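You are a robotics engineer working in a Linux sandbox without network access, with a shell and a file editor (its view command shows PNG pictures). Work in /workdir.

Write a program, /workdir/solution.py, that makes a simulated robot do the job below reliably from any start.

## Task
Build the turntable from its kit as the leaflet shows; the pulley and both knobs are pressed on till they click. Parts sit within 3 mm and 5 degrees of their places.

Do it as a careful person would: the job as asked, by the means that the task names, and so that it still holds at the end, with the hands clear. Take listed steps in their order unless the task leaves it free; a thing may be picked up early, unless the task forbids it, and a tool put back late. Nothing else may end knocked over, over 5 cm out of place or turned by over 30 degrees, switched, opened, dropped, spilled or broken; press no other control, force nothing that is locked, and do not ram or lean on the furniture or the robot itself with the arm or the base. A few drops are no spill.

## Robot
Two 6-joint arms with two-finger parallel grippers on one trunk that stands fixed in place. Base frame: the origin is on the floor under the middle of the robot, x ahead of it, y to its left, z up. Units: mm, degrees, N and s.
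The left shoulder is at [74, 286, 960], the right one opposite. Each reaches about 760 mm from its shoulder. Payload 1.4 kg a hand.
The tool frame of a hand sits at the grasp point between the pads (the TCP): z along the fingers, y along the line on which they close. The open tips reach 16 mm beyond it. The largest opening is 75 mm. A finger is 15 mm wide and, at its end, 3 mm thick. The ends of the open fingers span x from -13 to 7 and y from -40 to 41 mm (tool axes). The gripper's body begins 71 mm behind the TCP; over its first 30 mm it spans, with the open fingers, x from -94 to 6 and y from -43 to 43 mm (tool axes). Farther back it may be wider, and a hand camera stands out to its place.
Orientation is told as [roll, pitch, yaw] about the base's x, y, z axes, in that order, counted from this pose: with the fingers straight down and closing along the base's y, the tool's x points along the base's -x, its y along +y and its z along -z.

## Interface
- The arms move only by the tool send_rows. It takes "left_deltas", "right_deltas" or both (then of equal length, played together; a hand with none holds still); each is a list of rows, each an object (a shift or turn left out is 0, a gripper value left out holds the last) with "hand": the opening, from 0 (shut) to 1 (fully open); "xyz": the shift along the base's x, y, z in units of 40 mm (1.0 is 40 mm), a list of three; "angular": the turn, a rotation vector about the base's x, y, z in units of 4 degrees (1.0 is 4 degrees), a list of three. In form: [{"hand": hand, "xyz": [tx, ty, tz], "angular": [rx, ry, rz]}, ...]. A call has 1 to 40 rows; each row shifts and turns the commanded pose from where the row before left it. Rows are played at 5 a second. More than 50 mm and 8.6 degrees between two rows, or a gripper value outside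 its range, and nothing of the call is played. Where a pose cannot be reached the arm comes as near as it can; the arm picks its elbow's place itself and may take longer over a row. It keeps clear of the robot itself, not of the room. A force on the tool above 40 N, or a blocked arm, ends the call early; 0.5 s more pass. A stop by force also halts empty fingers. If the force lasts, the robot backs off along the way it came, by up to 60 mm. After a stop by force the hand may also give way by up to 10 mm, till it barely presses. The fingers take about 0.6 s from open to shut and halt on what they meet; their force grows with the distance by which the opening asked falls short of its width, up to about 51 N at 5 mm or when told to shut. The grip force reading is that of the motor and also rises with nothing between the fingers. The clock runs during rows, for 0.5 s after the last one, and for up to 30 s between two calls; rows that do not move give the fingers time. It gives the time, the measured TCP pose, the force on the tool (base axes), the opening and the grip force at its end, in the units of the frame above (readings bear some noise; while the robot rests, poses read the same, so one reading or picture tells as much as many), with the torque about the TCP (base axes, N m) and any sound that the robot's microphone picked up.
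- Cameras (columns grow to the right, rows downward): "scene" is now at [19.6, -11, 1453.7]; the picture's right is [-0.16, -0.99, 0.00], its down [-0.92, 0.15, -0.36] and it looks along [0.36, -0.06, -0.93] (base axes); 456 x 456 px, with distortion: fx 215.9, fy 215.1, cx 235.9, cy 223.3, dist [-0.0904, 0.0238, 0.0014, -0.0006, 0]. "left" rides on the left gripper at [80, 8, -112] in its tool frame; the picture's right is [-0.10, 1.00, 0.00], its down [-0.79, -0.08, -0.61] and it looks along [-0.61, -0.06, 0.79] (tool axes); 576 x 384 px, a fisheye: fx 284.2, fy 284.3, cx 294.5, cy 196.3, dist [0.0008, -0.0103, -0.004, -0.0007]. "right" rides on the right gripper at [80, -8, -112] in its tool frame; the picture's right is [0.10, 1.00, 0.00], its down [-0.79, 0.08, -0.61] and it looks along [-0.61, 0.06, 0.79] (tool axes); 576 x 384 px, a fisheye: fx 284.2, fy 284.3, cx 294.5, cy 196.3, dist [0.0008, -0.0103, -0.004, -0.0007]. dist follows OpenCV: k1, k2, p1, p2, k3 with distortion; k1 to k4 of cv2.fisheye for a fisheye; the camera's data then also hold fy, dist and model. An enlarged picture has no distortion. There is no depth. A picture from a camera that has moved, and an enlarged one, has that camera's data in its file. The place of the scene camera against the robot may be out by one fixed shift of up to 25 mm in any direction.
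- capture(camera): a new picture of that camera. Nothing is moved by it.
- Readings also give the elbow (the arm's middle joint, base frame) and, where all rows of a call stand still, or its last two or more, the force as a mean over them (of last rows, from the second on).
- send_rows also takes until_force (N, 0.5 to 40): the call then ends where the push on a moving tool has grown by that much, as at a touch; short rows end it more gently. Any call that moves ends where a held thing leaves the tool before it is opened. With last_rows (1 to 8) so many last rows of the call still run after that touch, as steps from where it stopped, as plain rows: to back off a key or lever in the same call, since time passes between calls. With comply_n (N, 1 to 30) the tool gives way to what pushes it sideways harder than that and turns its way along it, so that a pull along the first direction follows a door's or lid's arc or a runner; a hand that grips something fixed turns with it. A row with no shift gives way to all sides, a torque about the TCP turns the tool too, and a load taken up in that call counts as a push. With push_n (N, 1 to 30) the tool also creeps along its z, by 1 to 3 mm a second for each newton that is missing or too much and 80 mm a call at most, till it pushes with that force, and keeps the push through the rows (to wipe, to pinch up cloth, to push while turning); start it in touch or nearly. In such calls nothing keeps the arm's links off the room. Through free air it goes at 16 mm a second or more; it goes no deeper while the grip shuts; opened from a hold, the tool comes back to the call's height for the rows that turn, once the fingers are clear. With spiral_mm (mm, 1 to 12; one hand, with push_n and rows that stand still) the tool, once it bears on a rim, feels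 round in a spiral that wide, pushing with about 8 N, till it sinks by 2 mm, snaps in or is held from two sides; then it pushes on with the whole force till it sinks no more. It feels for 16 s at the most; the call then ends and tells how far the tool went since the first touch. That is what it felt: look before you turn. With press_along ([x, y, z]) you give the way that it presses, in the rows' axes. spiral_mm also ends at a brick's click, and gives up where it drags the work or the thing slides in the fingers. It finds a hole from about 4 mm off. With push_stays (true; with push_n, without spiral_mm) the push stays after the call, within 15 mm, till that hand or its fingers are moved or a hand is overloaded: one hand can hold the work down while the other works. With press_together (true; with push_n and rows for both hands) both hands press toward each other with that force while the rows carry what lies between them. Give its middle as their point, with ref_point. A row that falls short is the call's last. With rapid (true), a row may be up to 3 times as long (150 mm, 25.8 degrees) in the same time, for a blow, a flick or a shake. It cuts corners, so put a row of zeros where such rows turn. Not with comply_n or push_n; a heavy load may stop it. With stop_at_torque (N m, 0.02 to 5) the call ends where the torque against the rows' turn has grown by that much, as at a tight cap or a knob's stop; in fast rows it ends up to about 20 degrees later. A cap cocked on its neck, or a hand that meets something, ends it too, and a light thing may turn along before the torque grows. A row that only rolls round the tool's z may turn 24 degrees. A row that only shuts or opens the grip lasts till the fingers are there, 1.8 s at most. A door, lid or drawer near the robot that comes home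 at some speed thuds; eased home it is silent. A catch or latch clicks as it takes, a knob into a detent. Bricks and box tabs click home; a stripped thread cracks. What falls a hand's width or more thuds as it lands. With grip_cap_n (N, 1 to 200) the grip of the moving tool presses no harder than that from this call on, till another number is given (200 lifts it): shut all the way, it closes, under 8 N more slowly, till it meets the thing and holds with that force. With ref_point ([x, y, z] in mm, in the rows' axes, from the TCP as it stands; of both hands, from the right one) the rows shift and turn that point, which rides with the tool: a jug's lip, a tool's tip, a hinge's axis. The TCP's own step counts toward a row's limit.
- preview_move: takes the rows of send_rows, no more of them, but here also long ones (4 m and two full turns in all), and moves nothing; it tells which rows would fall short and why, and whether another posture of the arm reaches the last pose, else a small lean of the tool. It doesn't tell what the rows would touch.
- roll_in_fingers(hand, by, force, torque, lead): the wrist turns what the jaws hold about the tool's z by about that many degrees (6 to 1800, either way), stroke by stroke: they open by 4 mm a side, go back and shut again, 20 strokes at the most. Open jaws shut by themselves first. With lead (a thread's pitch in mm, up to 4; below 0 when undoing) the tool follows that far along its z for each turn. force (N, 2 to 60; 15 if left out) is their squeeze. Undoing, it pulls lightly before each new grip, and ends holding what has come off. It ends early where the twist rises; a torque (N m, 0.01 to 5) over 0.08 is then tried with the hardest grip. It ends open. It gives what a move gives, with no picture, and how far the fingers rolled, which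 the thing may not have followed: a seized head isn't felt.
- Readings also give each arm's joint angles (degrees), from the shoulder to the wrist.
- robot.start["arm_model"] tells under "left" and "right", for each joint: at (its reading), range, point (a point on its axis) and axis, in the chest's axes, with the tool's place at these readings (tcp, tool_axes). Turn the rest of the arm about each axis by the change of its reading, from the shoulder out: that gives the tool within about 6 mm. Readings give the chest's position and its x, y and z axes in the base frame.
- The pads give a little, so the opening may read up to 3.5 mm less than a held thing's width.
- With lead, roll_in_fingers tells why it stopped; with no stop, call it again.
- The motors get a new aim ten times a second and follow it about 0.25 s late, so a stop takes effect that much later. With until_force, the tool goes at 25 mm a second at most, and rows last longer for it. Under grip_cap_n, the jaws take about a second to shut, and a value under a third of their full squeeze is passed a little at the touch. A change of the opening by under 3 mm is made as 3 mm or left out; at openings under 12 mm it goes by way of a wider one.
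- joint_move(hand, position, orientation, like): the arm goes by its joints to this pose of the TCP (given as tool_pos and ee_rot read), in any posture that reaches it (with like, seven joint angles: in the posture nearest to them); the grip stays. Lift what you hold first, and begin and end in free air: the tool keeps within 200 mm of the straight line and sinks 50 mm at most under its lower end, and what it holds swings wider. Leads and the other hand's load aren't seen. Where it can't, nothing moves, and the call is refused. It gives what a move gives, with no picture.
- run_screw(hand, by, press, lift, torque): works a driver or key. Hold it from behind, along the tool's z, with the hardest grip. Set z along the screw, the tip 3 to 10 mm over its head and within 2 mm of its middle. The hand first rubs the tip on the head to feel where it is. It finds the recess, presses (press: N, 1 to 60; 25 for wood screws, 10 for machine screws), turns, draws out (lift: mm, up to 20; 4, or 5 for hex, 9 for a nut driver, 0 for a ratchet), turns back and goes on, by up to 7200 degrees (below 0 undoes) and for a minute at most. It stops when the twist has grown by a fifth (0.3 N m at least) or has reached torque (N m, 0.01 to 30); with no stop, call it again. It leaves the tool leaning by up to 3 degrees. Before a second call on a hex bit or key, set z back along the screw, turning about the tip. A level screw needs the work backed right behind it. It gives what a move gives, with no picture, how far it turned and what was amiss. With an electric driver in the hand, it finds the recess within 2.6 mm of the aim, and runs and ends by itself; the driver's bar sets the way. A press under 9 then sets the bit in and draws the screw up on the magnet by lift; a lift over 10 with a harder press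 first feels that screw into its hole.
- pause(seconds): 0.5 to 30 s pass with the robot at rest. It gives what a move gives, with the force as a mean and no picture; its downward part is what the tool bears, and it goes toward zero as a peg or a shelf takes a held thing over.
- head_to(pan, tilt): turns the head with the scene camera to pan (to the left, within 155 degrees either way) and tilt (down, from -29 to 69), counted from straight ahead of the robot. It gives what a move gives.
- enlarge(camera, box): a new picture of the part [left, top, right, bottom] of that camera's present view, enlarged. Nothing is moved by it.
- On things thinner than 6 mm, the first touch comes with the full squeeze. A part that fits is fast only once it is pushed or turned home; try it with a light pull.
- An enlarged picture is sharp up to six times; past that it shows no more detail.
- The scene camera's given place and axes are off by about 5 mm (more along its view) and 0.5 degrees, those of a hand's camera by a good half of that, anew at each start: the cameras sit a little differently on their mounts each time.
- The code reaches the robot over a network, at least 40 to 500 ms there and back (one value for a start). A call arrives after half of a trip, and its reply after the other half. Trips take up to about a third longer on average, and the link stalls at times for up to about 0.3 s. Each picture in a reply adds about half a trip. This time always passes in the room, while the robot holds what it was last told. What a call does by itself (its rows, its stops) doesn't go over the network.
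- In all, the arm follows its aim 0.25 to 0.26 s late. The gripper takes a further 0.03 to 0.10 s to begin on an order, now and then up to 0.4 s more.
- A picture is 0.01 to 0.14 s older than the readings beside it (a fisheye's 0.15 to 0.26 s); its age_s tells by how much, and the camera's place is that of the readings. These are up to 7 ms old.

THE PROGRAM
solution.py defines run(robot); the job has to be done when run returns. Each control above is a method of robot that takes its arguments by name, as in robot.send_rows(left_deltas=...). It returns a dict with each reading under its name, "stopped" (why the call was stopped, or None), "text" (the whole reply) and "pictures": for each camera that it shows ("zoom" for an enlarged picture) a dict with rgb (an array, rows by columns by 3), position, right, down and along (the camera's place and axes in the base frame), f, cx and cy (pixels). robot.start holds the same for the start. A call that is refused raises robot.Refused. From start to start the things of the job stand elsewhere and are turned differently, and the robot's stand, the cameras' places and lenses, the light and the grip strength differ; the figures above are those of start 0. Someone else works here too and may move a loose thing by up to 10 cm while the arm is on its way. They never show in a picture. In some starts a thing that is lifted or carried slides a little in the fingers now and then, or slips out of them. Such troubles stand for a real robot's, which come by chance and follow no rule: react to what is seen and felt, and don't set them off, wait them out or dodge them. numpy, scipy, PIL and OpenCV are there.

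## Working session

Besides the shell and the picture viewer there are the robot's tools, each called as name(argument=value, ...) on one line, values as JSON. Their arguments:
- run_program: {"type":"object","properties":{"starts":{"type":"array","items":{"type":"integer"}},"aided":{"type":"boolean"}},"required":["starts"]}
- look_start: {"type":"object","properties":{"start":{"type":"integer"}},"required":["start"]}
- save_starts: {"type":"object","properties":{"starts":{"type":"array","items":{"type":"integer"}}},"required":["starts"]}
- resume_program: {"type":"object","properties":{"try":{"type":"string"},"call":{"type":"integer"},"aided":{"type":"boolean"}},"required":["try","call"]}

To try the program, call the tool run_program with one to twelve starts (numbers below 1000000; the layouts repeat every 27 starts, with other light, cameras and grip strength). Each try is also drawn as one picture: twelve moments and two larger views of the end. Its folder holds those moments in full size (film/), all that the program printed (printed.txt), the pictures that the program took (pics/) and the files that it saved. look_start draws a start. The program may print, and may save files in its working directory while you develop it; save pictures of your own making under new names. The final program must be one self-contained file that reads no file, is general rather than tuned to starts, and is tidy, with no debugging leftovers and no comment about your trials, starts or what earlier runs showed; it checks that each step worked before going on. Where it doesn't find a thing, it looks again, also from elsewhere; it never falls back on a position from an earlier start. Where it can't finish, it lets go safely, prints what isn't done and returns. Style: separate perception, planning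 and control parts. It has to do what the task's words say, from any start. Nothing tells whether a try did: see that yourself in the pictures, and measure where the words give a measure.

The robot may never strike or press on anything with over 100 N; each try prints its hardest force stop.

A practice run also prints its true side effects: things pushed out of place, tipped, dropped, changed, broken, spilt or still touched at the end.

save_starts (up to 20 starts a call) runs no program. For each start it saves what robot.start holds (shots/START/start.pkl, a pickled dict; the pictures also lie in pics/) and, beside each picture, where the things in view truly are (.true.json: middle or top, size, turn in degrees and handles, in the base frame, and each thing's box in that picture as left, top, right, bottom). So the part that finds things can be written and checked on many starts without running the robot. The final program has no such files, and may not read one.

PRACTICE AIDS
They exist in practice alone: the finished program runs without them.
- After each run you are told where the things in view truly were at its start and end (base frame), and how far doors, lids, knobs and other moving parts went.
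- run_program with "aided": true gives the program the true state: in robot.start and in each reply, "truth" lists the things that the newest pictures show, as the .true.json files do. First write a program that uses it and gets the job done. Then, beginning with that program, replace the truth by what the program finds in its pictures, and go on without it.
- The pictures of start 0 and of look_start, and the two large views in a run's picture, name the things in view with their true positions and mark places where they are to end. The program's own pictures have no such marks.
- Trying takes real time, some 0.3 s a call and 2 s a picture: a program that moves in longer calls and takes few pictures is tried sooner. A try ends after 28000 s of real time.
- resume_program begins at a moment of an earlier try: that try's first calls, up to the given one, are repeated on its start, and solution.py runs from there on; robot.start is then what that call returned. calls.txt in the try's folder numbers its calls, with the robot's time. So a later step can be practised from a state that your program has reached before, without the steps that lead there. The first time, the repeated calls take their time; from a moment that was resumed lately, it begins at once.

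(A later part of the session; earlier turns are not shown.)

View /workdir/v/a.png

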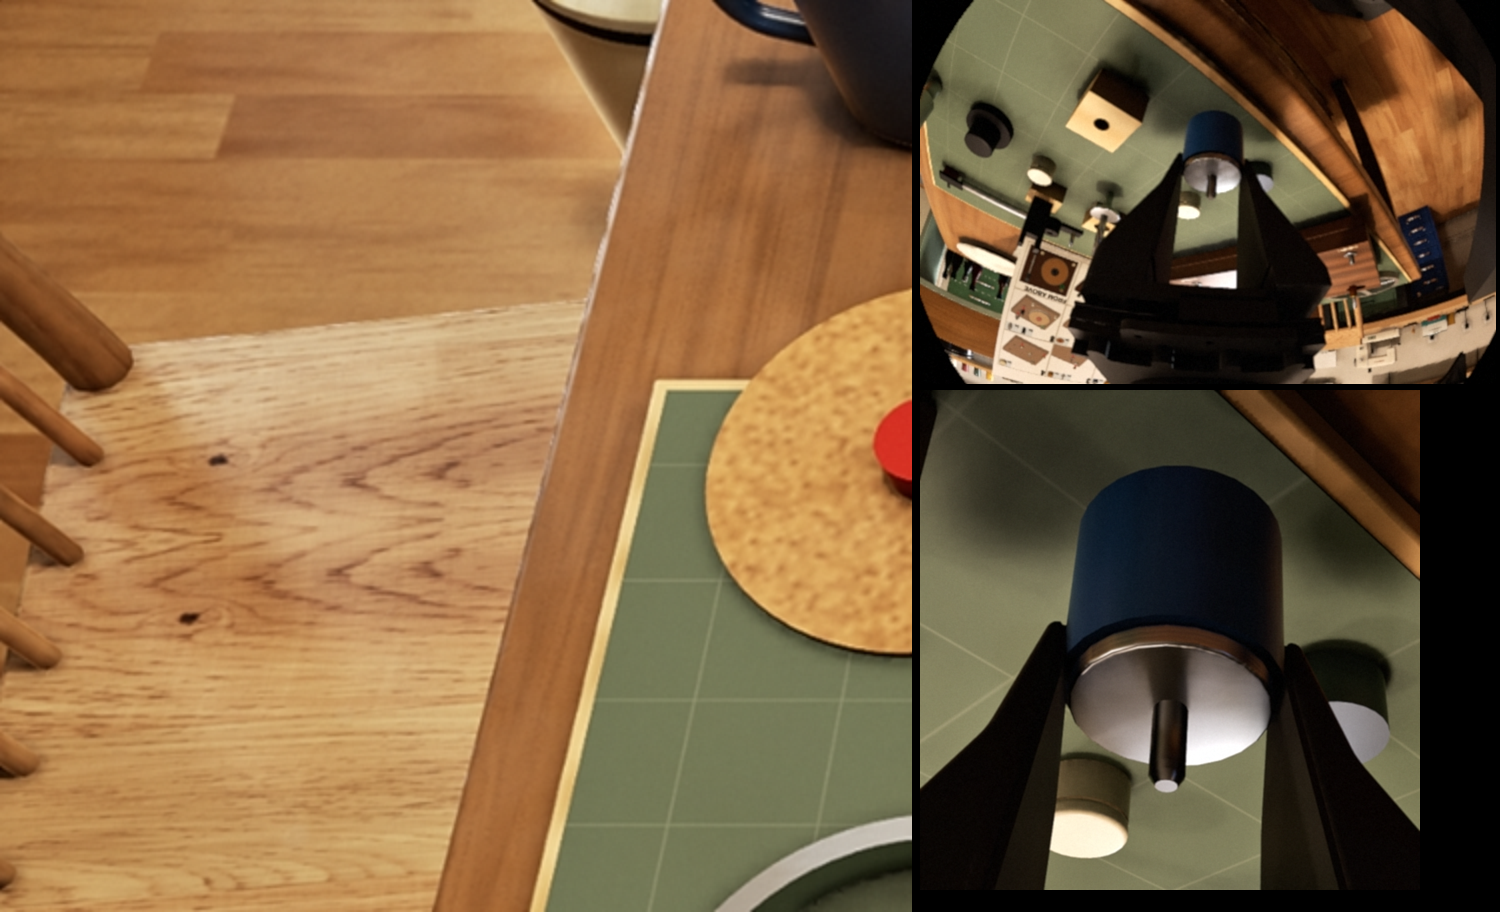

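View /workdir/v/b.png

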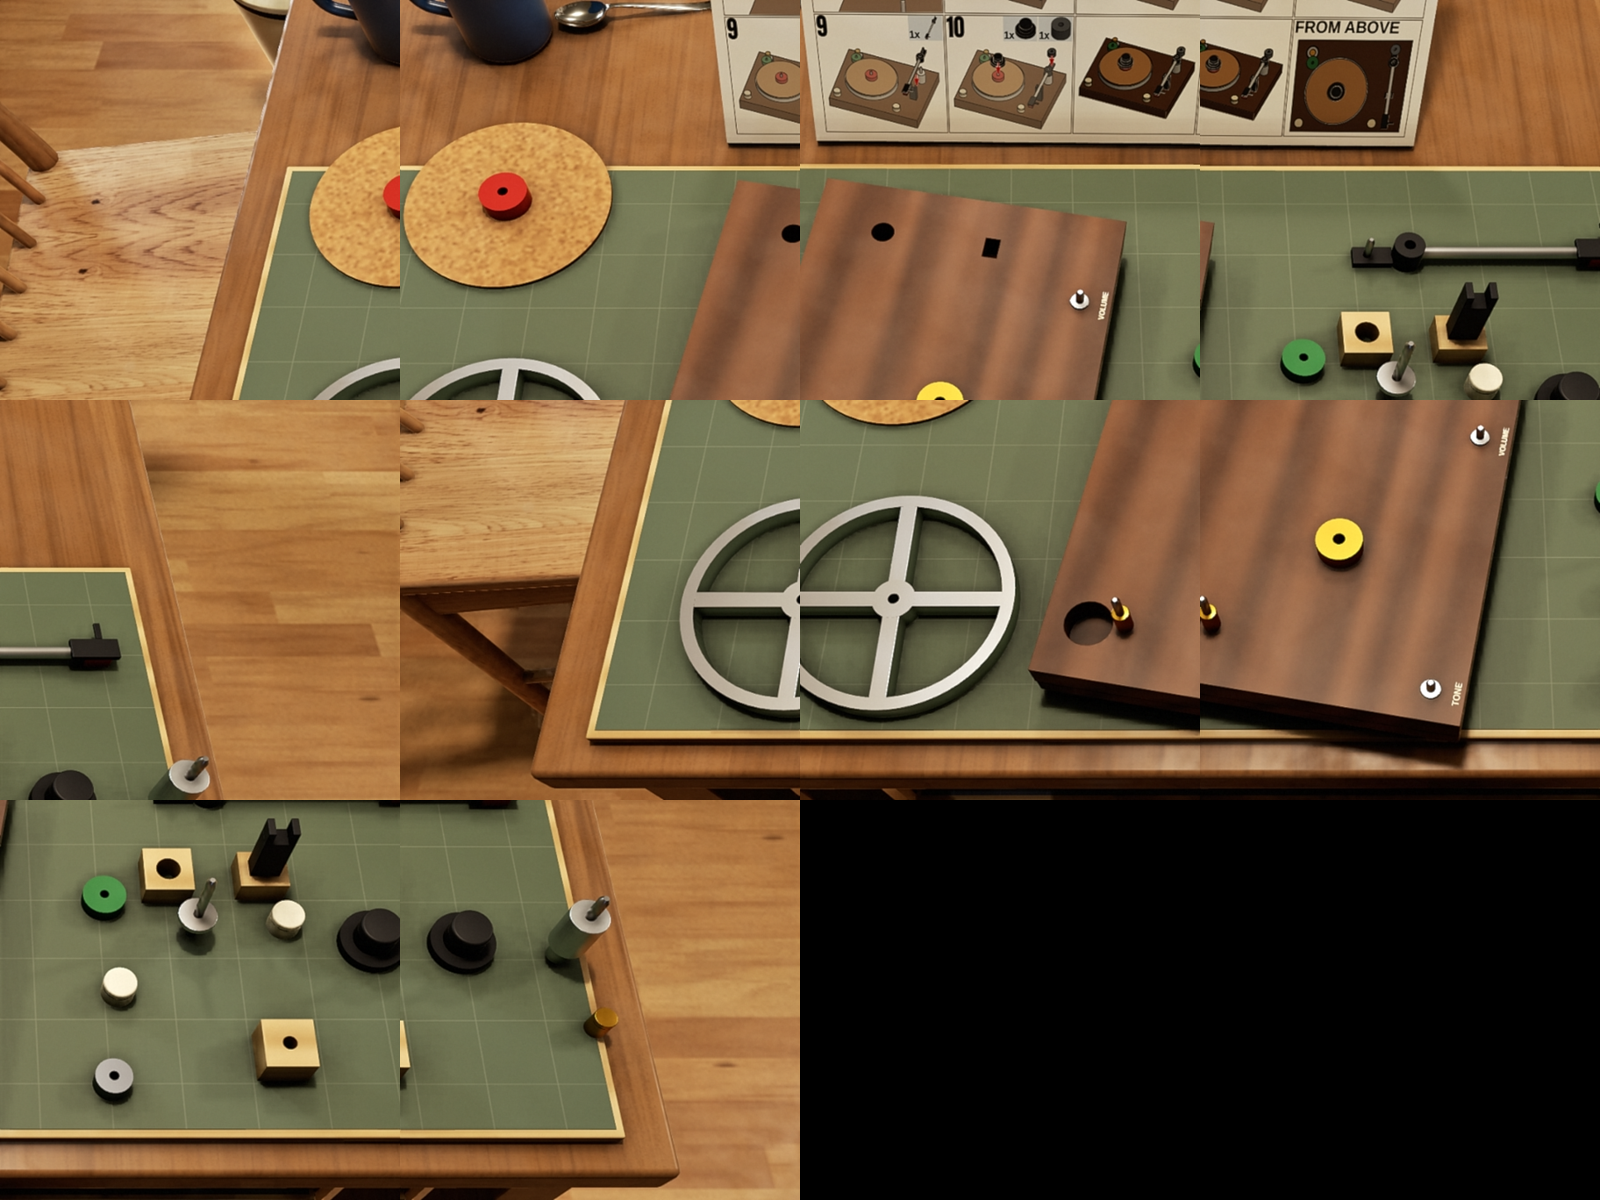

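```bash
cd /workdir && wc -l src/*; cat src/i_plan.py
```

```text
   124 src/a_geometry.py
   120 src/b_camera.py
   196 src/c_shapes.py
   129 src/d_kit.py
   186 src/e_fit.py
   208 src/f_arm.py
   318 src/g_find.py
   341 src/h_eyes.py
   394 src/i_plan.py
   144 src/j_control.py
   270 src/k_hand.py
   195 src/l_job.py
     4 src/z_run.py
  2629 total


# ============================================================================
# Planning: grips, routes and paths
# ============================================================================

# Where the pads may sit on a part: its width there, the place, the span of the gripped faces, the heights of the
# pads, the bearings of the hand, and a cost. The tone arm's hub turns in the fingers unless taken by its flats.
Hold = namedtuple("Hold", "width place span heights bearings cost", defaults=[[0], 0])
HOLDS = {
    "bearing": [Hold(32, (0, 0), (18, 30), (24, 27, 28.5, 30))],
    "motor": [Hold(32, (0, 0), (0, 30), (16, 24, 27, 28.5, 30))],
    "spindle": [Hold(7, (0, 0), (25, 64), (36, 44, 52, 58))],
    "pulley": [Hold(16, (0, 0), (0, 17), (9, 11, 13))],
    "knob": [Hold(24, (0, 0), (0, 16), (9, 11, 13))],
    "idler": [Hold(32, (0, 0), (0, 11), (6, 9, 10, 11.5))],
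    "platter": [Hold(12, (x, 0), (0, 14), (10, 12), (0, 180), 0.04 * x) for x in (28, 38, 50)],
    "mat": [Hold(38, (0, 0), (3, 15), (12.5, 14, 15))],
    "rest": [Hold(14, (0, 0), (18, 56), (38, 50)), Hold(22, (0, 0), (18, 68), (38, 50, 60), [90])],
    "pillar": [Hold(28, (0, 0), (18, 52), (23, 31, 39, 47)), Hold(16, (0, 0), (0, 16), [10])],
    "tone arm": [Hold(24, (0, 0), (0, 18), (10, 12.5, 17), (68, 112, 248, 292)),
                 Hold(24, (0, 0), (0, 18), (12.5, 17), (52, 90, 128, 232, 270, 308), 6),
                 Hold(9, (0, -42), (0, 18), (9.5, 11.5), (90, 270), 3)],
    "weight": [Hold(30, (0, 0), (8, 26), (18, 20, 22)), Hold(48, (0, 0), (0, 8), [5])],
    "ring": [Hold(26, (0, 0), (0, 14), (8, 10, 12))],
}
PINCH = np.array([0.0, 0.0, 9.5])       # the middle of the pads, in the hand's frame
OPENING, LEAST_OPENING = 10.0, 7.0      # beyond a part's width
RIGHTS_ITSELF = {"knob": 30, "ring": 30, "idler": 30, "weight": 30, "pulley": 20, "motor": 18, "bearing": 10}
STOP_COST = 6.0
AWKWARD = 25.0                          # the cost of a pick from which on the usual grips are tweaked
TWEAK = np.array([1, 1.5, 1, 4, 12, 4])     # shifts and turns of a grip that each count as a flaw of one
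WORST_FLAW = 20.0
LAX = 0.4                               # the share of the usual room that will do where there is little choice
LIFT = 25.0
HOVER = 12.0
STRAY, CLEARANCE = 0.35, 18.0           # how far a hand may get off its path: as a share of its way, and at most
ABOVE_PARTS = 105.0                     # the height at which an empty hand passes over any loose part

Grips = namedtuple("Grips", "poses widths costs")
Leg = namedtuple("Leg", "cost side part grip width pinched flaw")


@cache
def grips_for(kind):
    """Poses of the hand in a part's frame. Thin parts that lie are taken with the very tips."""
    pitches = list(range(-70, 76, 5))
    if SHAPES[kind].radius < 60 and kind not in TWO_SIDED:
        pitches += [sign * pitch for sign in (1, -1) for pitch in (*range(80, 180, 10), 125, 135, 145)]
    grips = []
    for width, place, (low, high), heights, bearings, penalty in HOLDS[kind]:
        for height, bearing, pitch in product(heights, bearings, pitches):
            rotation = turn(Z, bearing) @ turn(Y, -pitch) @ FINGERS_DOWN
            for inset in (0, 3) if width <= 16 and kind not in SYMMETRY and 30 <= abs(pitch) <= 150 else (0,):
                point = np.array([*place, height if abs(pitch) <= 90 else low + high - height], float)
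                point -= inset * np.sign(pitch) * turn(Z, bearing)[:, 0]
                cost = penalty + 0.3 * max(0, height + 6 - high) + 0.02 * height + 0.3 * inset
                grips.append((pose(rotation, point - rotation @ PINCH), width, cost))
    return Grips(*(np.array(column, float) for column in zip(*grips)))


@cache
def equal_turns(step):
    return np.array([pose(turn(Z, yaw)) for yaw in range(0, 360, step)])


def hand_balls(hands, gaps):
    local = HAND_BALLS + np.multiply.outer(np.multiply.outer(gaps, HAND_SIDES / 2), Y)
    return local @ np.swapaxes(hands[..., :3, :3], -1, -2) + hands[..., None, :3, 3]


def distances(centres, reach, obstacles):
    """For each solid of the obstacles, the balls that come within their reach of it, and how near."""
    rows, balls = (index.ravel() for index in np.indices(centres.shape[:2]))
    centres = centres.reshape(-1, 3)
    for thing in obstacles:
        skin, near = apply(thing.pose, thing.shape.skin), np.arange(len(centres))
        for axis in (2, 1, 0):
            low, high = skin[:, axis].min(), skin[:, axis].max()
            near = near[np.abs(centres[near, axis] - (low + high) / 2) < (high - low) / 2 + reach[balls[near]]]
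        local = apply(inverse(thing.pose), centres[near])
        for solid in thing.shape.solids if len(near) else ():
            yield rows[near], balls[near], solid.distance(local)


def crowding(hands, gaps, obstacles, strict=1.0):
    """The cost of hand poses for coming near things; the farther from the tips, the more room is wanted."""
    margins = 1.4 + 0.04 * np.linalg.norm(HAND_BALLS - (0, 0, 15), axis=1)
    total = np.zeros(len(hands))
    for rows, balls, distance in distances(hand_balls(hands, gaps), HAND_RADII + 4 * margins, obstacles):
        room = np.full(len(hands), np.inf)
        np.minimum.at(room, rows, (distance - HAND_RADII[balls]) / margins[balls])
        cost = 8 * np.exp(-1.8 * np.maximum(room, -3)) + 60 * np.maximum(0.9 * strict - room, 0)
        total += np.where(room > 0.3 * strict, cost, np.inf)
    return total


def straining(model, hands, stroke, strict=1.0):
    """The cost of hand poses, and of rising from them, for coming near the end of the arm's reach."""
    posture, spare = model.posture_for(hands)
    risen, spare_risen = model.posture_for(shifted(hands, stroke * Z))
    spare = np.minimum(spare, spare_risen)
    within = np.flatnonzero(spare > 0)
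    spare[within[model.balks_at(posture[within]) | model.balks_at(risen[within])]] = 0
    cost = 8 * np.exp(-np.abs(spare) / 2.8) + 8 * np.maximum(4 * strict - spare, 0) + (posture[..., 5] / 180) ** 2
    return np.where(spare > 1.5 * strict, cost, np.inf)


def turning(places, grips, hands):
    """For each place of a part, hand and grip, a measure from 0 to 1 of how far that hand has to turn."""
    changes = [np.abs(places[:, None] @ grips - hand)[..., :3, :3].max((-1, -2)) for hand in hands.values()]
    return np.minimum(1, 3 * np.stack(changes, 1)) ** 2


def opening_for(hand, width, obstacles, most):
    """The widest opening for which there is room."""
    gaps = np.linspace(min(width + most, FULL_GAP), width + LEAST_OPENING, 8)
    costs = np.minimum(crowding(np.array([hand] * len(gaps)), gaps, obstacles, 0), 99)
    return gaps[np.argmax(costs <= min(costs[-1], 50) + 0.25)] if costs[-1] < 99 else gaps[-1]


class Router:
    """Plans how a part gets to its seat: by which hand and grip, and by way of which stops on the board.

    Tables of costs run over places of the part, hands, grips and the turns that leave the part the same.
    """

    def __init__(self, kind, goal, stroke, models, obstacles, failed=()):
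        self.kind, self.stroke, self.models, self.obstacles, self.failed = kind, stroke, models, obstacles, failed
        self.shape, self.grips = SHAPES[kind], grips_for(kind)
        self.turns = equal_turns(SYMMETRY.get(kind, 10))
        self.goals = goal @ equal_turns(15)[:6 if kind == "platter" else 1]
        self.goal_costs = np.minimum(np.arange(len(self.goals)), 1) * 4.0
        self.stops = []         # batches of places, their turns, and the cost of going on from each
        self.breadth = 0
        self.onward = self._cheapest(self._table(self.goals, self.turns, self.grips, stroke), self.goal_costs)

    def first_leg(self, part, hands, inertia):
        """How to pick the part up where it is; the inertia is the cost of turning a hand from how it is now."""
        places = np.array([part.pose] + [upended(part).pose] * (self.kind in TWO_SIDED))
        table = self._table(places, self.turns, self.grips, LIFT)
        awkward = table.min() > AWKWARD
        if awkward:
            table = self._table(places, self.turns, self.grips, LIFT, -6)
        while self._worth_more_stops((table + self.onward[..., None]).min()) and np.isfinite(table.min()):
            self._add_stops()
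        grip, step = np.indices(table.shape[2:]).reshape(2, -1)
        poses, tweaks = self.turns[step] @ self.grips.poses[grip], np.zeros((len(grip), 6))
        totals = table.reshape(*table.shape[:2], -1) + self.onward[:, grip] + inertia * turning(places, poses, hands)
        rng = np.random.default_rng(0)
        for strict in (-6, -3, -1, LAX, LAX, LAX) if awkward and np.isfinite(totals.min()) else ():
            parents = np.repeat(np.argsort(totals.min((0, 1)))[:80], 25)
            grip, step = grip[parents], step[parents]
            tweaks = tweaks[parents] + rng.normal(size=(len(parents), 6)) * rng.uniform(size=(len(parents), 1))
            poses = self.turns[step] @ self.grips.poses[grip] @ [twist(tweak * TWEAK, PINCH) for tweak in tweaks]
            totals = self._tweaked_table(places, poses, grip, (tweaks ** 2).sum(1), strict)
            totals += self.onward[:, grip] + inertia * turning(places, poses, hands)
        place, side, best = np.unravel_index(totals.argmin(), totals.shape)
        pinched = apply(self.turns[step[best]] @ self.grips.poses[grip[best]], PINCH)
        return Leg(totals.min(), list(self.models)[side], places[place], poses[best], self.grips.widths[grip[best]],
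                   pinched, norm(tweaks[best]) ** 2)

    def next_place(self, side, held, width, flaw):
        """Where to take a part that is held so: its pose there, or None, and whether that is its seat.

        The more flawed the grip, the rather it goes to a stop, to be gripped anew.
        """
        grip = Grips(inverse(held)[None], np.array([width]), np.zeros(1))
        while True:
            best = (np.inf, None, False)
            for places, turns, onward in [(self.goals, self.turns, self.goal_costs + 2 * flaw - 4)] + self.stops:
                if self.kind not in SYMMETRY:
                    turns = turns @ pose(turn(Z, 90 - np.degrees(np.arctan2(held[1, 1], held[1, 0]))))
                seat = places is self.goals
                table = self._table(places, turns, grip, self.stroke if seat else LIFT, LAX)
                totals = table[:, list(self.models).index(side), 0] + onward[:, None]
                if totals.min(initial=np.inf) < best[0]:
                    place, step = np.unravel_index(totals.argmin(), totals.shape)
                    best = (totals.min(), places[place] @ turns[step], seat)
            if not self._worth_more_stops(best[0]):
                return best[1:]
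            self._add_stops()

    def _worth_more_stops(self, cost):
        return cost > 10 + 12 * self.breadth and self.breadth < 2

    def _table(self, places, turns, grips, stroke, strict=1.0):
        hands = places[:, None, None] @ turns[None, None] @ grips.poses[None, :, None]
        shape = hands.shape[:3]
        hands, grip = hands.reshape(-1, 4, 4), np.indices(shape)[1].ravel()
        costs = np.full((len(self.models), len(hands)), np.inf)
        level = np.flatnonzero((hands[:, 2, 2] < -0.2) & (np.abs(hands[:, 2, 1]) < 0.65))
        for some in np.array_split(level, 1 + len(level) // 4000):
            costs[:, some] = [straining(model, hands[some], stroke, max(strict, LAX)) for model in self.models.values()]
            some = some[np.isfinite(costs[:, some]).any(0)]
            lean = np.degrees(np.arccos(np.minimum(-hands[some, 2, 2], 1)))
            widths = grips.widths[grip[some]]
            room = np.maximum(crowding(hands[some], widths + OPENING, self.obstacles, strict),
                              crowding(hands[some], widths, [t for t in self.obstacles if t is not TABLE], strict))
            costs[:, some] += room + (lean / 35) ** 2 + grips.costs[grip[some]] / 2
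        if grips is self.grips:
            costs += self._grip_costs[:, grip] / 2
        return costs.reshape(len(self.models), *shape).swapaxes(0, 1)

    def _tweaked_table(self, places, poses, grip, flaws, strict):
        """The costs of poses that are tweaks of these usual grips, with the fingers barely open."""
        gaps = self.grips.widths[grip] + LEAST_OPENING
        costs = self.grips.costs[grip] + np.where(flaws < WORST_FLAW, flaws, np.inf)
        table = self._table(places, np.eye(4)[None], Grips(poses, gaps - OPENING, costs), LIFT, strict)[..., 0]
        return table + self._grip_costs[:, grip] / 2 + crowding(poses, gaps, [Thing(self.shape, np.eye(4))], LAX)

    @cached_property
    def _grip_costs(self):
        """For each hand, the cost of coming near the part itself, and of gripping it in a way that has failed."""
        room = crowding(self.grips.poses, self.grips.widths + OPENING, [Thing(self.shape, np.eye(4))])
        costs = np.array([room] * len(self.models))
        for count, leg in enumerate(self.failed, 1):
            unlike = np.linalg.norm(self.grips.poses[:, 2, :3] - leg.grip[2, :3], axis=1)
            costs[list(self.models).index(leg.side)] += count * (1 + 3 * np.exp(-(unlike / 0.3) ** 2))
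        return costs

    @staticmethod
    def _cheapest(table, onward):
        return (table.min(-1) + onward[:, None, None]).min(0, initial=np.inf)

    def _add_stops(self):
        """Also think of setting the part down on the way: upright at first, then leaning or lying too."""
        self.breadth += 1
        spots = lattice(25 - BOARD_HALF, BOARD_HALF - 25, 41.2).reshape(-1, 3)
        batches = []
        for rotation, turns, penalty, falls_upright in self._attitudes():
            places = shifted(np.array([resting(self.shape, rotation)] * len(spots)), spots)
            if not falls_upright:
                free = self._free(places)
            table = self._table(places[free], turns, self.grips, LIFT).min(-1, keepdims=True)
            batches.append((places[free], turns, penalty, table, batches[0][3] if falls_upright else table))
        for _ in range(4):
            self.stops = [(places, turns, STOP_COST + penalty + (leaving[..., 0] + self.onward).min((1, 2)))
                          for places, turns, penalty, _, leaving in batches]
            for batch, stop in zip(batches, self.stops):
                self.onward = np.minimum(self.onward, self._cheapest(batch[3], stop[2]))

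    def _attitudes(self):
        """Ways to set the part down: its rotation, equal turns, a penalty, and whether it then falls upright."""
        if self.kind in SYMMETRY:
            yaws = range(0, SYMMETRY[self.kind], 30)
            ways = [(turn(Z, yaw), self.turns, 0, False) for yaw in yaws]
        else:
            ways = [(np.eye(3), equal_turns(20), 3 * (self.kind == "spindle"), False)]
        if self.breadth > 1 and self.shape.radius < 60:
            headings = [turn(Z, yaw) for yaw in range(0, 360, 30)]
            leans = [share * RIGHTS_ITSELF[self.kind] for share in (0.5, 1) if self.kind in RIGHTS_ITSELF]
            ways += [(heading @ turn(Y, lean), equal_turns(180), 1 + k, True)
                     for k, lean in enumerate(leans) for heading in headings]
            if self.kind != "idler":
                lying = turn(Y, LYING_TILT.get(self.kind, 90))
                ways += [(heading @ lying, equal_turns(180), 2, False) for heading in headings]
        return ways

    def _free(self, places):
        """Which places leave room round the part, well within the board."""
        hulls = self.shape.hull @ places[0, :3, :3].T + places[:, None, :3, 3]
        free = (np.abs(hulls[..., :2]) < BOARD_HALF - 6).all((1, 2))
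        others = [thing for thing in self.obstacles if thing is not TABLE]
        for rows, _, distance in distances(hulls, np.full(hulls.shape[1], 14), others):
            free[rows[distance < 14]] = False
        return free


def eased(count):
    return (1 - np.cos(np.pi * np.arange(1, count + 1) / count)) / 2


def straight(start, goal, pace=30.0):
    """Hand poses along a straight line, one for each row."""
    rows = max(norm((goal - start)[:3, 3]) / pace, angle_of(goal @ inverse(start)) / 7)
    return [between(start, goal, share) for share in eased(int(1.6 * rows) + 1)]


def swing(model, start, goal, pace=40.0):
    """Hand poses along which the joints turn evenly."""
    a, b = (model.posture_for(hand)[0] for hand in (start, goal))
    probe = model.hand_at(np.linspace(a, b, 11))
    rows = 10 * max(max(norm((q - p)[:3, 3]) / pace, angle_of(q @ inverse(p)) / 7.5) for p, q in zip(probe, probe[1:]))
    return list(model.hand_at(a + np.outer(eased(int(1.6 * rows) + 1), b - a)))


def raised(model, hand, rise):
    """The hand's pose that much higher, and drawn in as far as the arm's reach demands."""
    out = unit((hand[:3, 3] - model.root) * (1, 1, 0))
    shifts = np.outer(sorted(range(-200, 100, 4), key=abs), out) + rise * Z
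    spare = model.posture_for(shifted(np.array([hand] * len(shifts)), shifts))[1]
    return shifted(hand, shifts[np.argmax(np.minimum(spare, np.clip(model.posture_for(hand)[1], 2, 4) - 0.01))])


class Pathfinder:
    """Plans ways that keep a hand, open so wide, and the points of its load clear of the obstacles."""

    def __init__(self, model, gap, load, obstacles):
        self.model, self.gap, self.load, self.obstacles = model, gap, load, obstacles
        self.radii = np.concatenate([HAND_RADII, np.zeros(len(load))])

    def across(self, start, goal):
        """The hand's poses on the lowest way up and across to a pose from which it can go down to the goal."""
        model = self.model
        far = norm((goal - start)[:2, 3]) > 50
        lowest = max(start[2, 3], goal[2, 3], ABOVE_PARTS if far and not len(self.load) else 0)
        best = (np.inf, None)
        for tucked, rise in product((False, True), range(0, 211, 15)):
            marks = [raised(model, hand, lowest + rise - hand[2, 3]) for hand in (start, goal)]
            if tucked:
                marks[1:1] = [drawn_in(model, hand) for hand in marks]
            path = straight(start, marks[0])
            for a, b in zip(marks, marks[1:]):
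                path += swing(model, a, b)
            hands = model.hand_at(model.posture_for(np.array([start] + path + straight(marks[-1], goal)))[0])
            lack = self._lack(hands, len(path))
            if lack < 0.7 * best[0]:
                best = (lack, list(hands[1:len(path) + 1]))
                Pathfinder.lack = self.lacks.max(); Pathfinder.info = (tucked, rise, self.centres[np.unravel_index(self.lacks.argmax(), self.lacks.shape)])  # DEV
            if lack < 1:
                break
        return best[1]

    def next_stop(self, hand, top, goal, daring):
        """How far a hand that is now at a pose may go from the top toward the goal without a new look."""
        hands = np.array([between(top, goal, share) for share in np.linspace(0, 1, 30)])
        way = np.linalg.norm((hands - hand)[:, :3, 3], axis=1) + 2 * angle_of(goal @ inverse(hand))
        tight = np.flatnonzero(self._room(self._centres(hands)).min(1) + daring < np.minimum(STRAY * way, CLEARANCE))
        return hands[max(tight[0] - 1, 0)] if len(tight) else goal

    def _lack(self, hands, top):
        """How badly a path lacks room. Little is needed right over its start, and from its top on over its end."""
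        centres = np.repeat(self._centres(hands), 2, 0)
        centres = (centres[1:] + centres[:-1]) / 2
        aside, short = (np.linalg.norm((centres - centres[k])[..., :2], axis=-1) for k in (0, -1))
        aside[2 * top + 1:] = np.minimum(aside, short)[2 * top + 1:]
        lacks = (np.minimum(0.5 * aside - 1, CLEARANCE) - self._room(centres)) * (aside > 1)
        self.lacks, self.centres = lacks, centres  # DEV
        return (lacks.max(1, initial=0) ** 3).sum()

    def _centres(self, hands):
        return np.concatenate([hand_balls(hands, self.gap), [apply(hand, self.load) for hand in hands]], 1)

    def _room(self, centres):
        room = np.full(centres.shape[:2], CLEARANCE)
        for rows, balls, distance in distances(centres, self.radii + CLEARANCE, self.obstacles):
            room[rows, balls] = np.minimum(room[rows, balls], distance - self.radii[balls])
        return room


def drawn_in(model, hand):
    """An easy pose with the fingers down, at the bearing and the height of the given one."""
    bearing = turn(Z, model.posture_for(hand)[0][0])
    return pose(bearing @ FINGERS_DOWN, (*(model.root + 380 * bearing[:, 0])[:2], hand[2, 3]))


def vantage(model, mount, part, grip, bench):
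    """The lowest pose over a grip from which the hand's camera has a good view of the part."""
    goal = part.pose @ grip
    hands = [raised(model, goal, max(35, part.top + 30 - goal[2, 3]) + more) for more in range(0, 76, 15)]
    hidden = np.array([bench.hidden_share(part, (hand @ mount)[:3, 3]) for hand in hands])
    return hands[np.argmax(hidden < hidden.min() + 0.35)]


def spots_to_search(bench, eye, radius):
    """The middles of patches that cover the table, first those that are hidden from the eye or in doubt."""
    spots = lattice(*TABLE_AREA, 12, 6).reshape(-1, 3)
    spots[bench.plinth.distance(spots + 20 * Z) < 0, 2] += DECK_Z
    things, guesses = [thing for thing in bench.things()[1:] if thing is not bench.leaflet], bench.guesses()
    clear = np.min([thing.distance(spots + 3 * Z) for thing in things if thing not in guesses], 0) > 7
    spots = spots[clear & ~bench.leaflet.hides(eye, spots, 0)]
    weights = 0.02 + np.any([thing.hides(eye, spots, 3) for thing in things], 0)
    for thing in bench.refuted + [guess for guess in guesses if guess.merit < CONVINCING]:
        weights += np.linalg.norm(spots - thing.middle, axis=1) < 25
    near = np.linalg.norm((spots[:, None] - spots[::3])[..., :2], axis=-1) < radius
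    while (weights @ near).max() > 0.6:
        patch = near[:, (weights @ near).argmax()]
        yield (spots[patch & (weights > 0)].min(0) + spots[patch & (weights > 0)].max(0)) / 2
        weights[patch] = 0


def lookout(model, mount, spot, obstacles):
    """The cost and the pose of a hand high up whose camera looks steeply down on a spot, past the fingers."""
    low, high = JOINT_LIMITS.T * (0.6, 0.9, 1, 0.9, 0.4, 0.9) + np.outer((18, -10), np.arange(6) == 2)
    hands = model.hand_at(np.random.default_rng(0).uniform(low, high, (150000, 6)))
    hands = hands[(np.abs(hands[:, 2, 3] - 190) < 50) & (hands[:, 2, 2] < -0.6)]
    cameras = hands @ mount
    sights = spot - cameras[:, :3, 3]
    aimed = (unit(sights) * (cameras[:, :3, :3] @ turn(X, 20)[:, 2])).sum(1)
    costs = 400 * (1 - aimed) + 12 * unit(sights)[:, 2] + np.abs(np.linalg.norm(sights, axis=1) - 330) / 40
    best = np.argsort(costs)[:300]
    costs = costs[best] + 5 * crowding(hands[best], np.full(len(best), FULL_GAP), obstacles, 3)
    return costs.min(), hands[best[costs.argmin()]]
```

```bash
cd /workdir && cat src/j_control.py
```

```text
# ============================================================================
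# Control: the link to the robot, and one arm
# ============================================================================

ROW_SHIFT, ROW_TURN = 40.0, 4.0
EMPTY_GAP = 2.5
STILL = {"xyz": [0.0] * 3, "angular": [0.0] * 3}


class Setback(Exception):
    """A step didn't work out; it may be tried again after a new look."""


class Slip(Setback):
    """The held part has left the fingers, or hangs in them by a thinner end."""


class Link:
    """The robot's controls. It listens for clicks, and makes a setback of a refusal."""

    def __init__(self, robot):
        self.robot, self.start, self.clicked = robot, robot.start, False

    def __getattr__(self, control):
        def call(**arguments):
            try:
                reply = getattr(self.robot, control)(**arguments)
            except self.robot.Refused as refusal:
                raise Setback(f"{control} was refused: {refusal}") from None
            self.clicked |= any(sound in str(reply.get("heard")) for sound in ("snap", "click"))
            return reply
        return call


class Arm:
    """Moves one hand to poses in the world, and keeps track of what it holds."""

    def __init__(self, robot, side):
        self.robot, self.side = robot, side
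        self.model = ArmModel(robot.start["chest position"], side)
        self.part = self.width = None
        self.held = self.gripped = None     # the part's pose in the hand: now, and when it was gripped
        self._note(robot.start)
        self.aim = self.read        # the reading at which the arm would come to rest in free air

    @property
    def posture(self):
        return self.model.kinematics.posture(self.read)

    @property
    def hand(self):
        return self.model.hand_at(self.posture)

    @property
    def holds_well(self):
        return self.part is not None and self.gap > max(self.width - 5.5, EMPTY_GAP)

    def has_slid(self, held):
        """Whether the part now sits in the fingers otherwise than that."""
        return norm(apply(self.held @ inverse(held), PINCH) - PINCH) > 3 or angle_of(self.held @ inverse(held)) > 4

    def follow(self, path, gap=None, touching=False):
        """Go through hand poses as far as they are within reach; the fingers narrow before, or widen after."""
        rows, last, postures = [], self.aim, self.model.posture_for(np.array(path))[0]
        reached = np.linalg.norm((self.model.hand_at(postures) - path)[:, :3, 3], axis=1) < 5
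        for aim in self.model.kinematics.tool(postures)[np.logical_and.accumulate(reached)]:
            shift, spin = (aim - last)[:3, 3], np.degrees(turn_vector(aim[:3, :3] @ last[:3, :3].T))
            count = int(max(norm(shift) / 48, norm(spin) / 8.4)) + 1
            row = {"xyz": (shift / ROW_SHIFT / count).tolist(), "angular": (spin / ROW_TURN / count).tolist()}
            rows += [row] * count
            last = aim
        if gap is not None and abs(gap - self.gap) > 3:
            rows.insert(0 if gap < self.gap else len(rows), {**STILL, "hand": float(gap / FULL_GAP)})
        if self._play(rows + [STILL]) and not touching:
            self.aim = between(self.aim, self.read, 0.4 if norm((self.aim - self.read)[:3, 3]) < 8 else 0.9)
        if self.stopped and not touching:
            raise Setback(f"the {self.side} hand ran into something")

    def go(self, goal, pace=30.0, stir=0.0, **options):
        """Go straight to a pose, and there once round a level circle with the radius of the stir."""
        start = self.model.hand_at(self.model.kinematics.posture(self.aim))
        circle = [shifted(goal, stir * turn(Z, angle)[:, 0]) for angle in range(0, 361, 45) if stir]
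        self.follow(straight(start, goal, pace)[:-1] + circle + [goal], **options)

    def rise_to(self, height):
        """Go straight up at first, and then as the arm's reach allows."""
        start = self.hand
        clear = shifted(start, 20 * Z)
        if self.model.posture_for(clear)[1] <= 0:
            clear = raised(self.model, start, 20)
        top = raised(self.model, clear, max(height - clear[2, 3], 5))
        self.follow(straight(start, clear, 10) + straight(clear, top, 20))

    def ease_off(self):
        self.go(self.hand, 6, touching=True)

    def grip(self, part, pinched, width):
        """Shut the fingers on a part, which brings its pinched point midway between them."""
        self._play([{**STILL, "hand": 0.0}, STILL, STILL])
        if not width - 4.5 < self.gap < width + 2.5:
            self.let_go(max(self.gap, width) + OPENING)
            raise Setback(f"the fingers didn't close on the {part.name}")
        held = inverse(self.hand) @ part.pose
        self.held = self.gripped = shifted(held, -apply(held, pinched)[1] * Y)
        self.part, self.width = part, width

    def let_go(self, gap):
        self.part = None
        self._play([{**STILL, "hand": float(min(gap / FULL_GAP, 1))}, STILL, STILL])

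    def _play(self, rows):
        """Send rows and keep track of the aim; returns whether all of them were played."""
        for first in range(0, len(rows), 40):
            some, force, held_well = rows[first:first + 40], self.force, self.holds_well
            reply = self.robot.send_rows(**{f"{self.side}_deltas": some})
            self._note(reply)
            short = re.search(r"out of reach.*?row (\d+)", reply["text"])
            for row in some[:int(short[1])] if short else some:
                motion = np.concatenate([ROW_SHIFT * np.array(row["xyz"]), ROW_TURN * np.array(row["angular"])])
                self.aim = twist(motion, self.aim[:3, 3]) @ self.aim
            way = sum(ROW_SHIFT * norm(row["xyz"]) + 3 * ROW_TURN * norm(row["angular"]) for row in some)
            self.model.travel(way, norm(self.force - force))
            if self.stopped:
                self._note({**self.robot.pause(seconds=1), "stopped": self.stopped})
                self.aim = self.read
            if self.part and self.gap <= EMPTY_GAP:
                name, self.part = self.part.name, None
                raise Slip(f"the {name} slipped out of the fingers")
            if held_well and not self.holds_well:
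                raise Slip(f"the {self.part.name} slid down in the fingers")
            if self.stopped or short:
                return False
        return True

    def _note(self, reply):
        turned = Rotation.from_euler("xyz", reply[f"{self.side}_ee_rot"], degrees=True).as_matrix()
        self.read = pose(turned @ FINGERS_DOWN, reply[f"{self.side}_tool_pos"])
        self.gap = float(reply[f"{self.side}_finger_gap"])
        self.force = np.array(reply[f"{self.side}_wrist_force"], float)
        self.stopped = reply.get("stopped")
        if self.part:
            self.part.pose = self.hand @ self.held
```

```bash
cd /workdir && cat src/k_hand.py
```

```text
# ============================================================================
# Control: what a hand can do
# ============================================================================

OFF_AXIS = 4.0      # a part that is seen this far off the axis of its seat isn't on it


class Hand:
    """An arm with its camera."""

    PARKED = np.array([55.0, 5, 96, 79, 0, 55])

    def __init__(self, robot, side, bench):
        self.robot, self.bench, self.arm = robot, bench, Arm(robot, side)
        self.camera = HandCamera(robot, self.arm, bench)
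        self.model = self.arm.model
        self.outward = np.sign(ARM_ROOTS[side][1])
        self.calibrated = False
        self.picked = None      # the hand's pose at its last grip, and the level on which the part then rested

    def travel(self, goal, gap=None):
        """Go to a pose. Where room gets short on the way down, stop and see where the hand truly is."""
        arm = self.arm
        load = apply(arm.held, arm.part.shape.hull) if arm.part else np.zeros((0, 3))
        finder = Pathfinder(self.model, min(arm.gap, gap or FULL_GAP), load, self.bench.obstacles(arm.part))
        path = finder.across(arm.hand, goal)
        for daring in range(2, 12):
            stop = finder.next_stop(arm.hand, path[-1], goal, daring)
            arm.follow(path + straight(path[-1], stop, 20), gap if stop is goal or not gap else finder.gap)
            if stop is goal:
                break
            path = [stop]
            self.locate()
        if norm((arm.hand - goal)[:3, 3]) > 15:
            raise Setback(f"the {arm.side} hand didn't get where it was to go")

    def locate(self):
        """See where the hand truly is. Where that fails, the arm has to be tied to the board anew."""
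        if self.camera.locate() < LOCATED and self.calibrated and self.camera.locate(12000, 6) < LOCATED:
            self.calibrated = False
            raise Setback(f"the {self.arm.side} camera has lost the board")

    def park(self):
        """Take the arm aside, out of the scene camera's view and the other arm's way."""
        goal = self.model.hand_at(self.PARKED * (self.outward, 1, 1, 1, 1, self.outward))
        if norm((self.arm.hand - goal)[:3, 3]) < 20:
            return
        if self.bench.trunk:
            self.travel(goal)
        else:
            self.arm.follow(swing(self.model, self.arm.hand, goal))

    def withdraw(self):
        """Get the hand clear of whatever it is at."""
        arm = self.arm
        if not arm.part and arm.gap < 10:
            arm.let_go(arm.gap + 14)
        bottom = arm.part.bottom if arm.part else arm.hand[2, 3] - 17
        if bottom < ABOVE_PARTS:
            arm.rise_to(arm.hand[2, 3] + min(ABOVE_PARTS - bottom, 55))

    def calibrate(self):
        """Learn the camera's and the arm's errors from high over the board."""
        for bearing in (-20, 0, -35):
            self.model.forget()
            scores = []
            for doubt, lean, roll, reach in ((4, 14, 0, 430), (1, 22, 50, 440), (0, 18, -50, 400)):
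                heading = turn(Z, self.outward * (bearing + roll / 4))
                rotation = heading @ turn(Y, -lean) @ turn(Z, -self.outward * roll) @ FINGERS_DOWN
                self.travel(pose(rotation, (*(self.model.root + reach * heading[:, 0])[:2], 170)), FULL_GAP)
                if doubt:
                    self.camera.calibrate(doubt)
                scores.append(self.camera.locate(12000))
            self.calibrated = min(scores) > 0.33
            if self.calibrated:
                return
        raise Setback(f"the {self.arm.side} camera can't make out the board")

    def approach(self, part, leg):
        """Go over a part and look at it closely; returns whether it is there."""
        self.travel(vantage(self.model, self.camera.mount, part, leg.grip, self.bench), self._opening(part, leg))
        self.locate()
        return self.camera.inspect(part)

    def pick(self, part, leg):
        arm = self.arm
        self.travel(shifted(part.pose @ leg.grip, HOVER * Z), self._opening(part, leg))
        for step in range(6):
            self.locate()
            if not (self.camera.track(part) or self.camera.is_hidden(part)):
                raise Setback(f"the {part.name} is no longer where it was")
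            if step == 5 or norm((part.pose @ leg.grip - arm.hand)[:3, 3]) < 1.1 + 0.15 * step:
                break
            arm.go(part.pose @ leg.grip, 6)
        arm.grip(part, leg.pinched, leg.width)
        self.picked = arm.hand, part.bottom
        arm.go(shifted(arm.hand, LIFT * Z), 8)
        self._check_load()

    def former_place(self):
        """Where the held part can be put back, however it has shifted: the hand goes as it did to pick it."""
        hand, level = self.picked
        part = Thing(self.arm.part.shape, hand @ self.arm.held)
        return shifted(part.pose, max(level - part.bottom, 0) * Z)

    def carry(self, where):
        self.travel(where @ inverse(self.arm.held))
        self._look_at_load()

    def set_down(self, where):
        """Lower the held part onto the board and let go of it; returns whether it is then seen there."""
        arm, part = self.arm, self.arm.part
        arm.go(shifted(where, 3 * Z) @ inverse(arm.held), 5)
        self._look_at_load()
        for excess in (1.5, 3.5):
            if self._lower(where, where[2, 3] - excess) < where[2, 3] + 0.8:
                break
        self.release(part)
        self.locate()
        part.seen_from = self.camera.wide.eye
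        return self.camera.inspect(part)

    def set_down_here(self):
        """Lower the held part onto whatever is below it, and let go of it."""
        arm, height = self.arm, np.inf
        while arm.hand[2, 3] < height - 2:
            height = arm.hand[2, 3]
            arm.go(shifted(arm.hand, -7 * Z), 4, touching=True)
        self.release(arm.part)

    def release(self, part):
        arm = self.arm
        arm.ease_off()
        arm.let_go(opening_for(arm.hand, arm.width, self.bench.obstacles(part), 16))
        arm.rise_to(part.top + 26)

    def insert(self, seat, where, beyond):
        """Try to bring the held part into its seat, turned as given; where that fails, it is lifted off again.

        It is aimed that far beyond where the camera sees the seat.
        """
        arm, part = self.arm, self.arm.part
        self.robot.clicked = False
        home = self.camera.find_seat(seat)
        if home is None:
            raise Setback("the plinth is no longer where it was")
        away = unit((home[:3, 3] - self.camera.wide.eye) * (1, 1, 0))
        home = shifted(home @ inverse(self.bench.place_of(seat)) @ where, beyond * away)
        above = shifted(home, (seat.entry - seat.home + 2.5) * Z)
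        if (self._line_up(above) and self._engage(seat, home) and self._slide_home(seat, home)) or self.robot.clicked:
            return True
        arm.ease_off()
        arm.go(shifted(arm.hand, max(seat.entry + 8 - part.bottom, 5) * Z), 5, touching=True)
        return False

    def check_fit(self, part, where, leeway, slant):
        """Whether a part that was let go sits as given, up to a height and an angle; None if that can't be told."""
        scores = []
        for _ in range(2):
            part.pose = where
            self.locate()
            score, found = self.camera.measure_fitted(part)
            if score > 0.5:
                part.pose, miss = found.pose, (found.pose - where)[:3, 3]
                return norm(miss[:2]) < 5 and miss[2] < leeway and angle_of(part.pose @ inverse(where)) < slant
            scores.append(score)
            self.arm.rise_to(self.arm.hand[2, 3] + 35)
        return None if max(scores) > 0.25 else False

    def _opening(self, part, leg):
        return opening_for(part.pose @ leg.grip, leg.width, self.bench.obstacles(part), 28)

    def _look_at_load(self):
        self.locate()
        return self.camera.measure_held()

    def _check_load(self):
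        if not (self._look_at_load() or self._look_at_load()):
            raise Setback(f"the {self.arm.part.name} can't be made out in the fingers")

    def _line_up(self, where):
        """Bring the held part to a pose; returns whether it got near that without shifting in the fingers."""
        arm, held = self.arm, self.arm.held
        for step in range(4):
            arm.go(where @ inverse(arm.held), 5)
            self._check_load()
            miss, turned = norm(self._miss(where)), angle_of(arm.part.pose @ inverse(where))
            if arm.has_slid(held) or (miss < 0.8 + 0.2 * step and turned < 1):
                break
        return miss < 3 and turned < 3 and not arm.has_slid(held)

    def _miss(self, where):
        return (self.arm.part.pose - where)[:3, 3] * (1, 1, 0)

    def _lower(self, where, height, stir=0.0, look=True):
        """Aim the held part at a pose, but with its foot at the height; returns the height that it gets to."""
        arm = self.arm
        arm.go(shifted(where, (height - where[2, 3]) * Z) @ inverse(arm.held), 3, stir, touching=True)
        if look:
            self._look_at_load()
        return arm.part.pose[2, 3]

    def _engage(self, seat, home):
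        """Get the part onto its pin or into its hole. Where it meets the rim, it is slid along that."""
        arm, offset = self.arm, np.zeros(3)
        for stir in (0, 0) if seat.rocks else (0, 0, 0, 1.5, 2, 2.5):
            held, aim = arm.held, min(arm.part.pose[2, 3], seat.entry) - 5.5
            height = self._lower(shifted(home, offset), aim, stir)
            if height < seat.entry - (4 if height < aim + 3.2 else 6):
                return norm(self._miss(home)) < OFF_AXIS
            if norm(self._miss(home)) > 6 or norm((arm.held - held)[:3, 3]) > 2:
                break
            if not seat.rocks:
                offset -= self._miss(home)
        return False

    def _slide_home(self, seat, home):
        """Lower the part till it stops, and press it on from there; returns whether it is home."""
        part, shy = self.arm.part, home
        if seat.passes:
            shy = shifted(home, 2 * unit((home - self.bench.fitted[seat.passes].pose)[:3, 3] * (1, 1, 0)))
        if seat.kind == "tone arm":
            shy = self._enter_fork(home)
        lowest = seat.home if seat.rocks else seat.home - 4.5
        for aim in np.linspace(part.pose[2, 3], lowest, int((part.pose[2, 3] - seat.home) / 9) + 3)[1:]:
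            if self._lower(shy, aim, look=False) > aim + 4 or self.robot.clicked:
                break
        for force in (4, 8, 12, 15, None):
            self._look_at_load()
            rest = part.pose[2, 3] - seat.home
            astray = norm(self._miss(home)) > 1.5 * OFF_AXIS or angle_of(part.pose @ inverse(home)) > 4.5
            if self.robot.clicked or astray:
                break
            if rest < (5 if seat.clicks else 3 if seat.rocks else 0.8 + 0.09 * (force or 20)):
                return not seat.clicks or self._click(home) or self._holds_fast(seat, home)
            if force:
                self._press(shifted(shy, max(rest - 5, 0) * Z), force, 1.5)
        return self.robot.clicked

    def _enter_fork(self, home):
        """Feel for the turn of the tone arm at which its tube goes between the rest's prongs; returns that pose."""
        for angle in (0, 1.3, -1.3, 2.6, -2.6):
            turned = home @ pose(turn(Z, angle))
            self._lower(turned, home[2, 3] + FORK_DEPTH + 2, look=False)
            self._lower(turned, home[2, 3] + FORK_DEPTH - 8)
            if apply(inverse(home) @ self.arm.part.pose, TUBE_IN_FORK)[2] < FORK_DEPTH - 3.8:
                return turned
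        return home

    def _press(self, where, force, stir=0.0):
        self.arm.go(self.model.pushing(where @ inverse(self.arm.held), where[:3, 3], force), 5, stir, touching=True)

    def _click(self, home):
        """Press harder and harder; returns whether the part was heard to click."""
        for force in range(6, 32, 4):
            if self.robot.clicked or self.arm.stopped or self.arm.force[2] > 26:
                break
            self._press(home, force)
        return self.robot.clicked

    def _holds_fast(self, seat, home):
        """Whether the held part stays home under a light pull; a click can go unheard."""
        hand = home @ inverse(self.arm.held)
        self.arm.go(hand, 6, touching=True)
        self.arm.go(shifted(hand, 9 * Z), 3, touching=True)
        fast = self.camera.height_over(seat) < 2.2
        self.arm.go(hand, 3, touching=True)
        return fast
```

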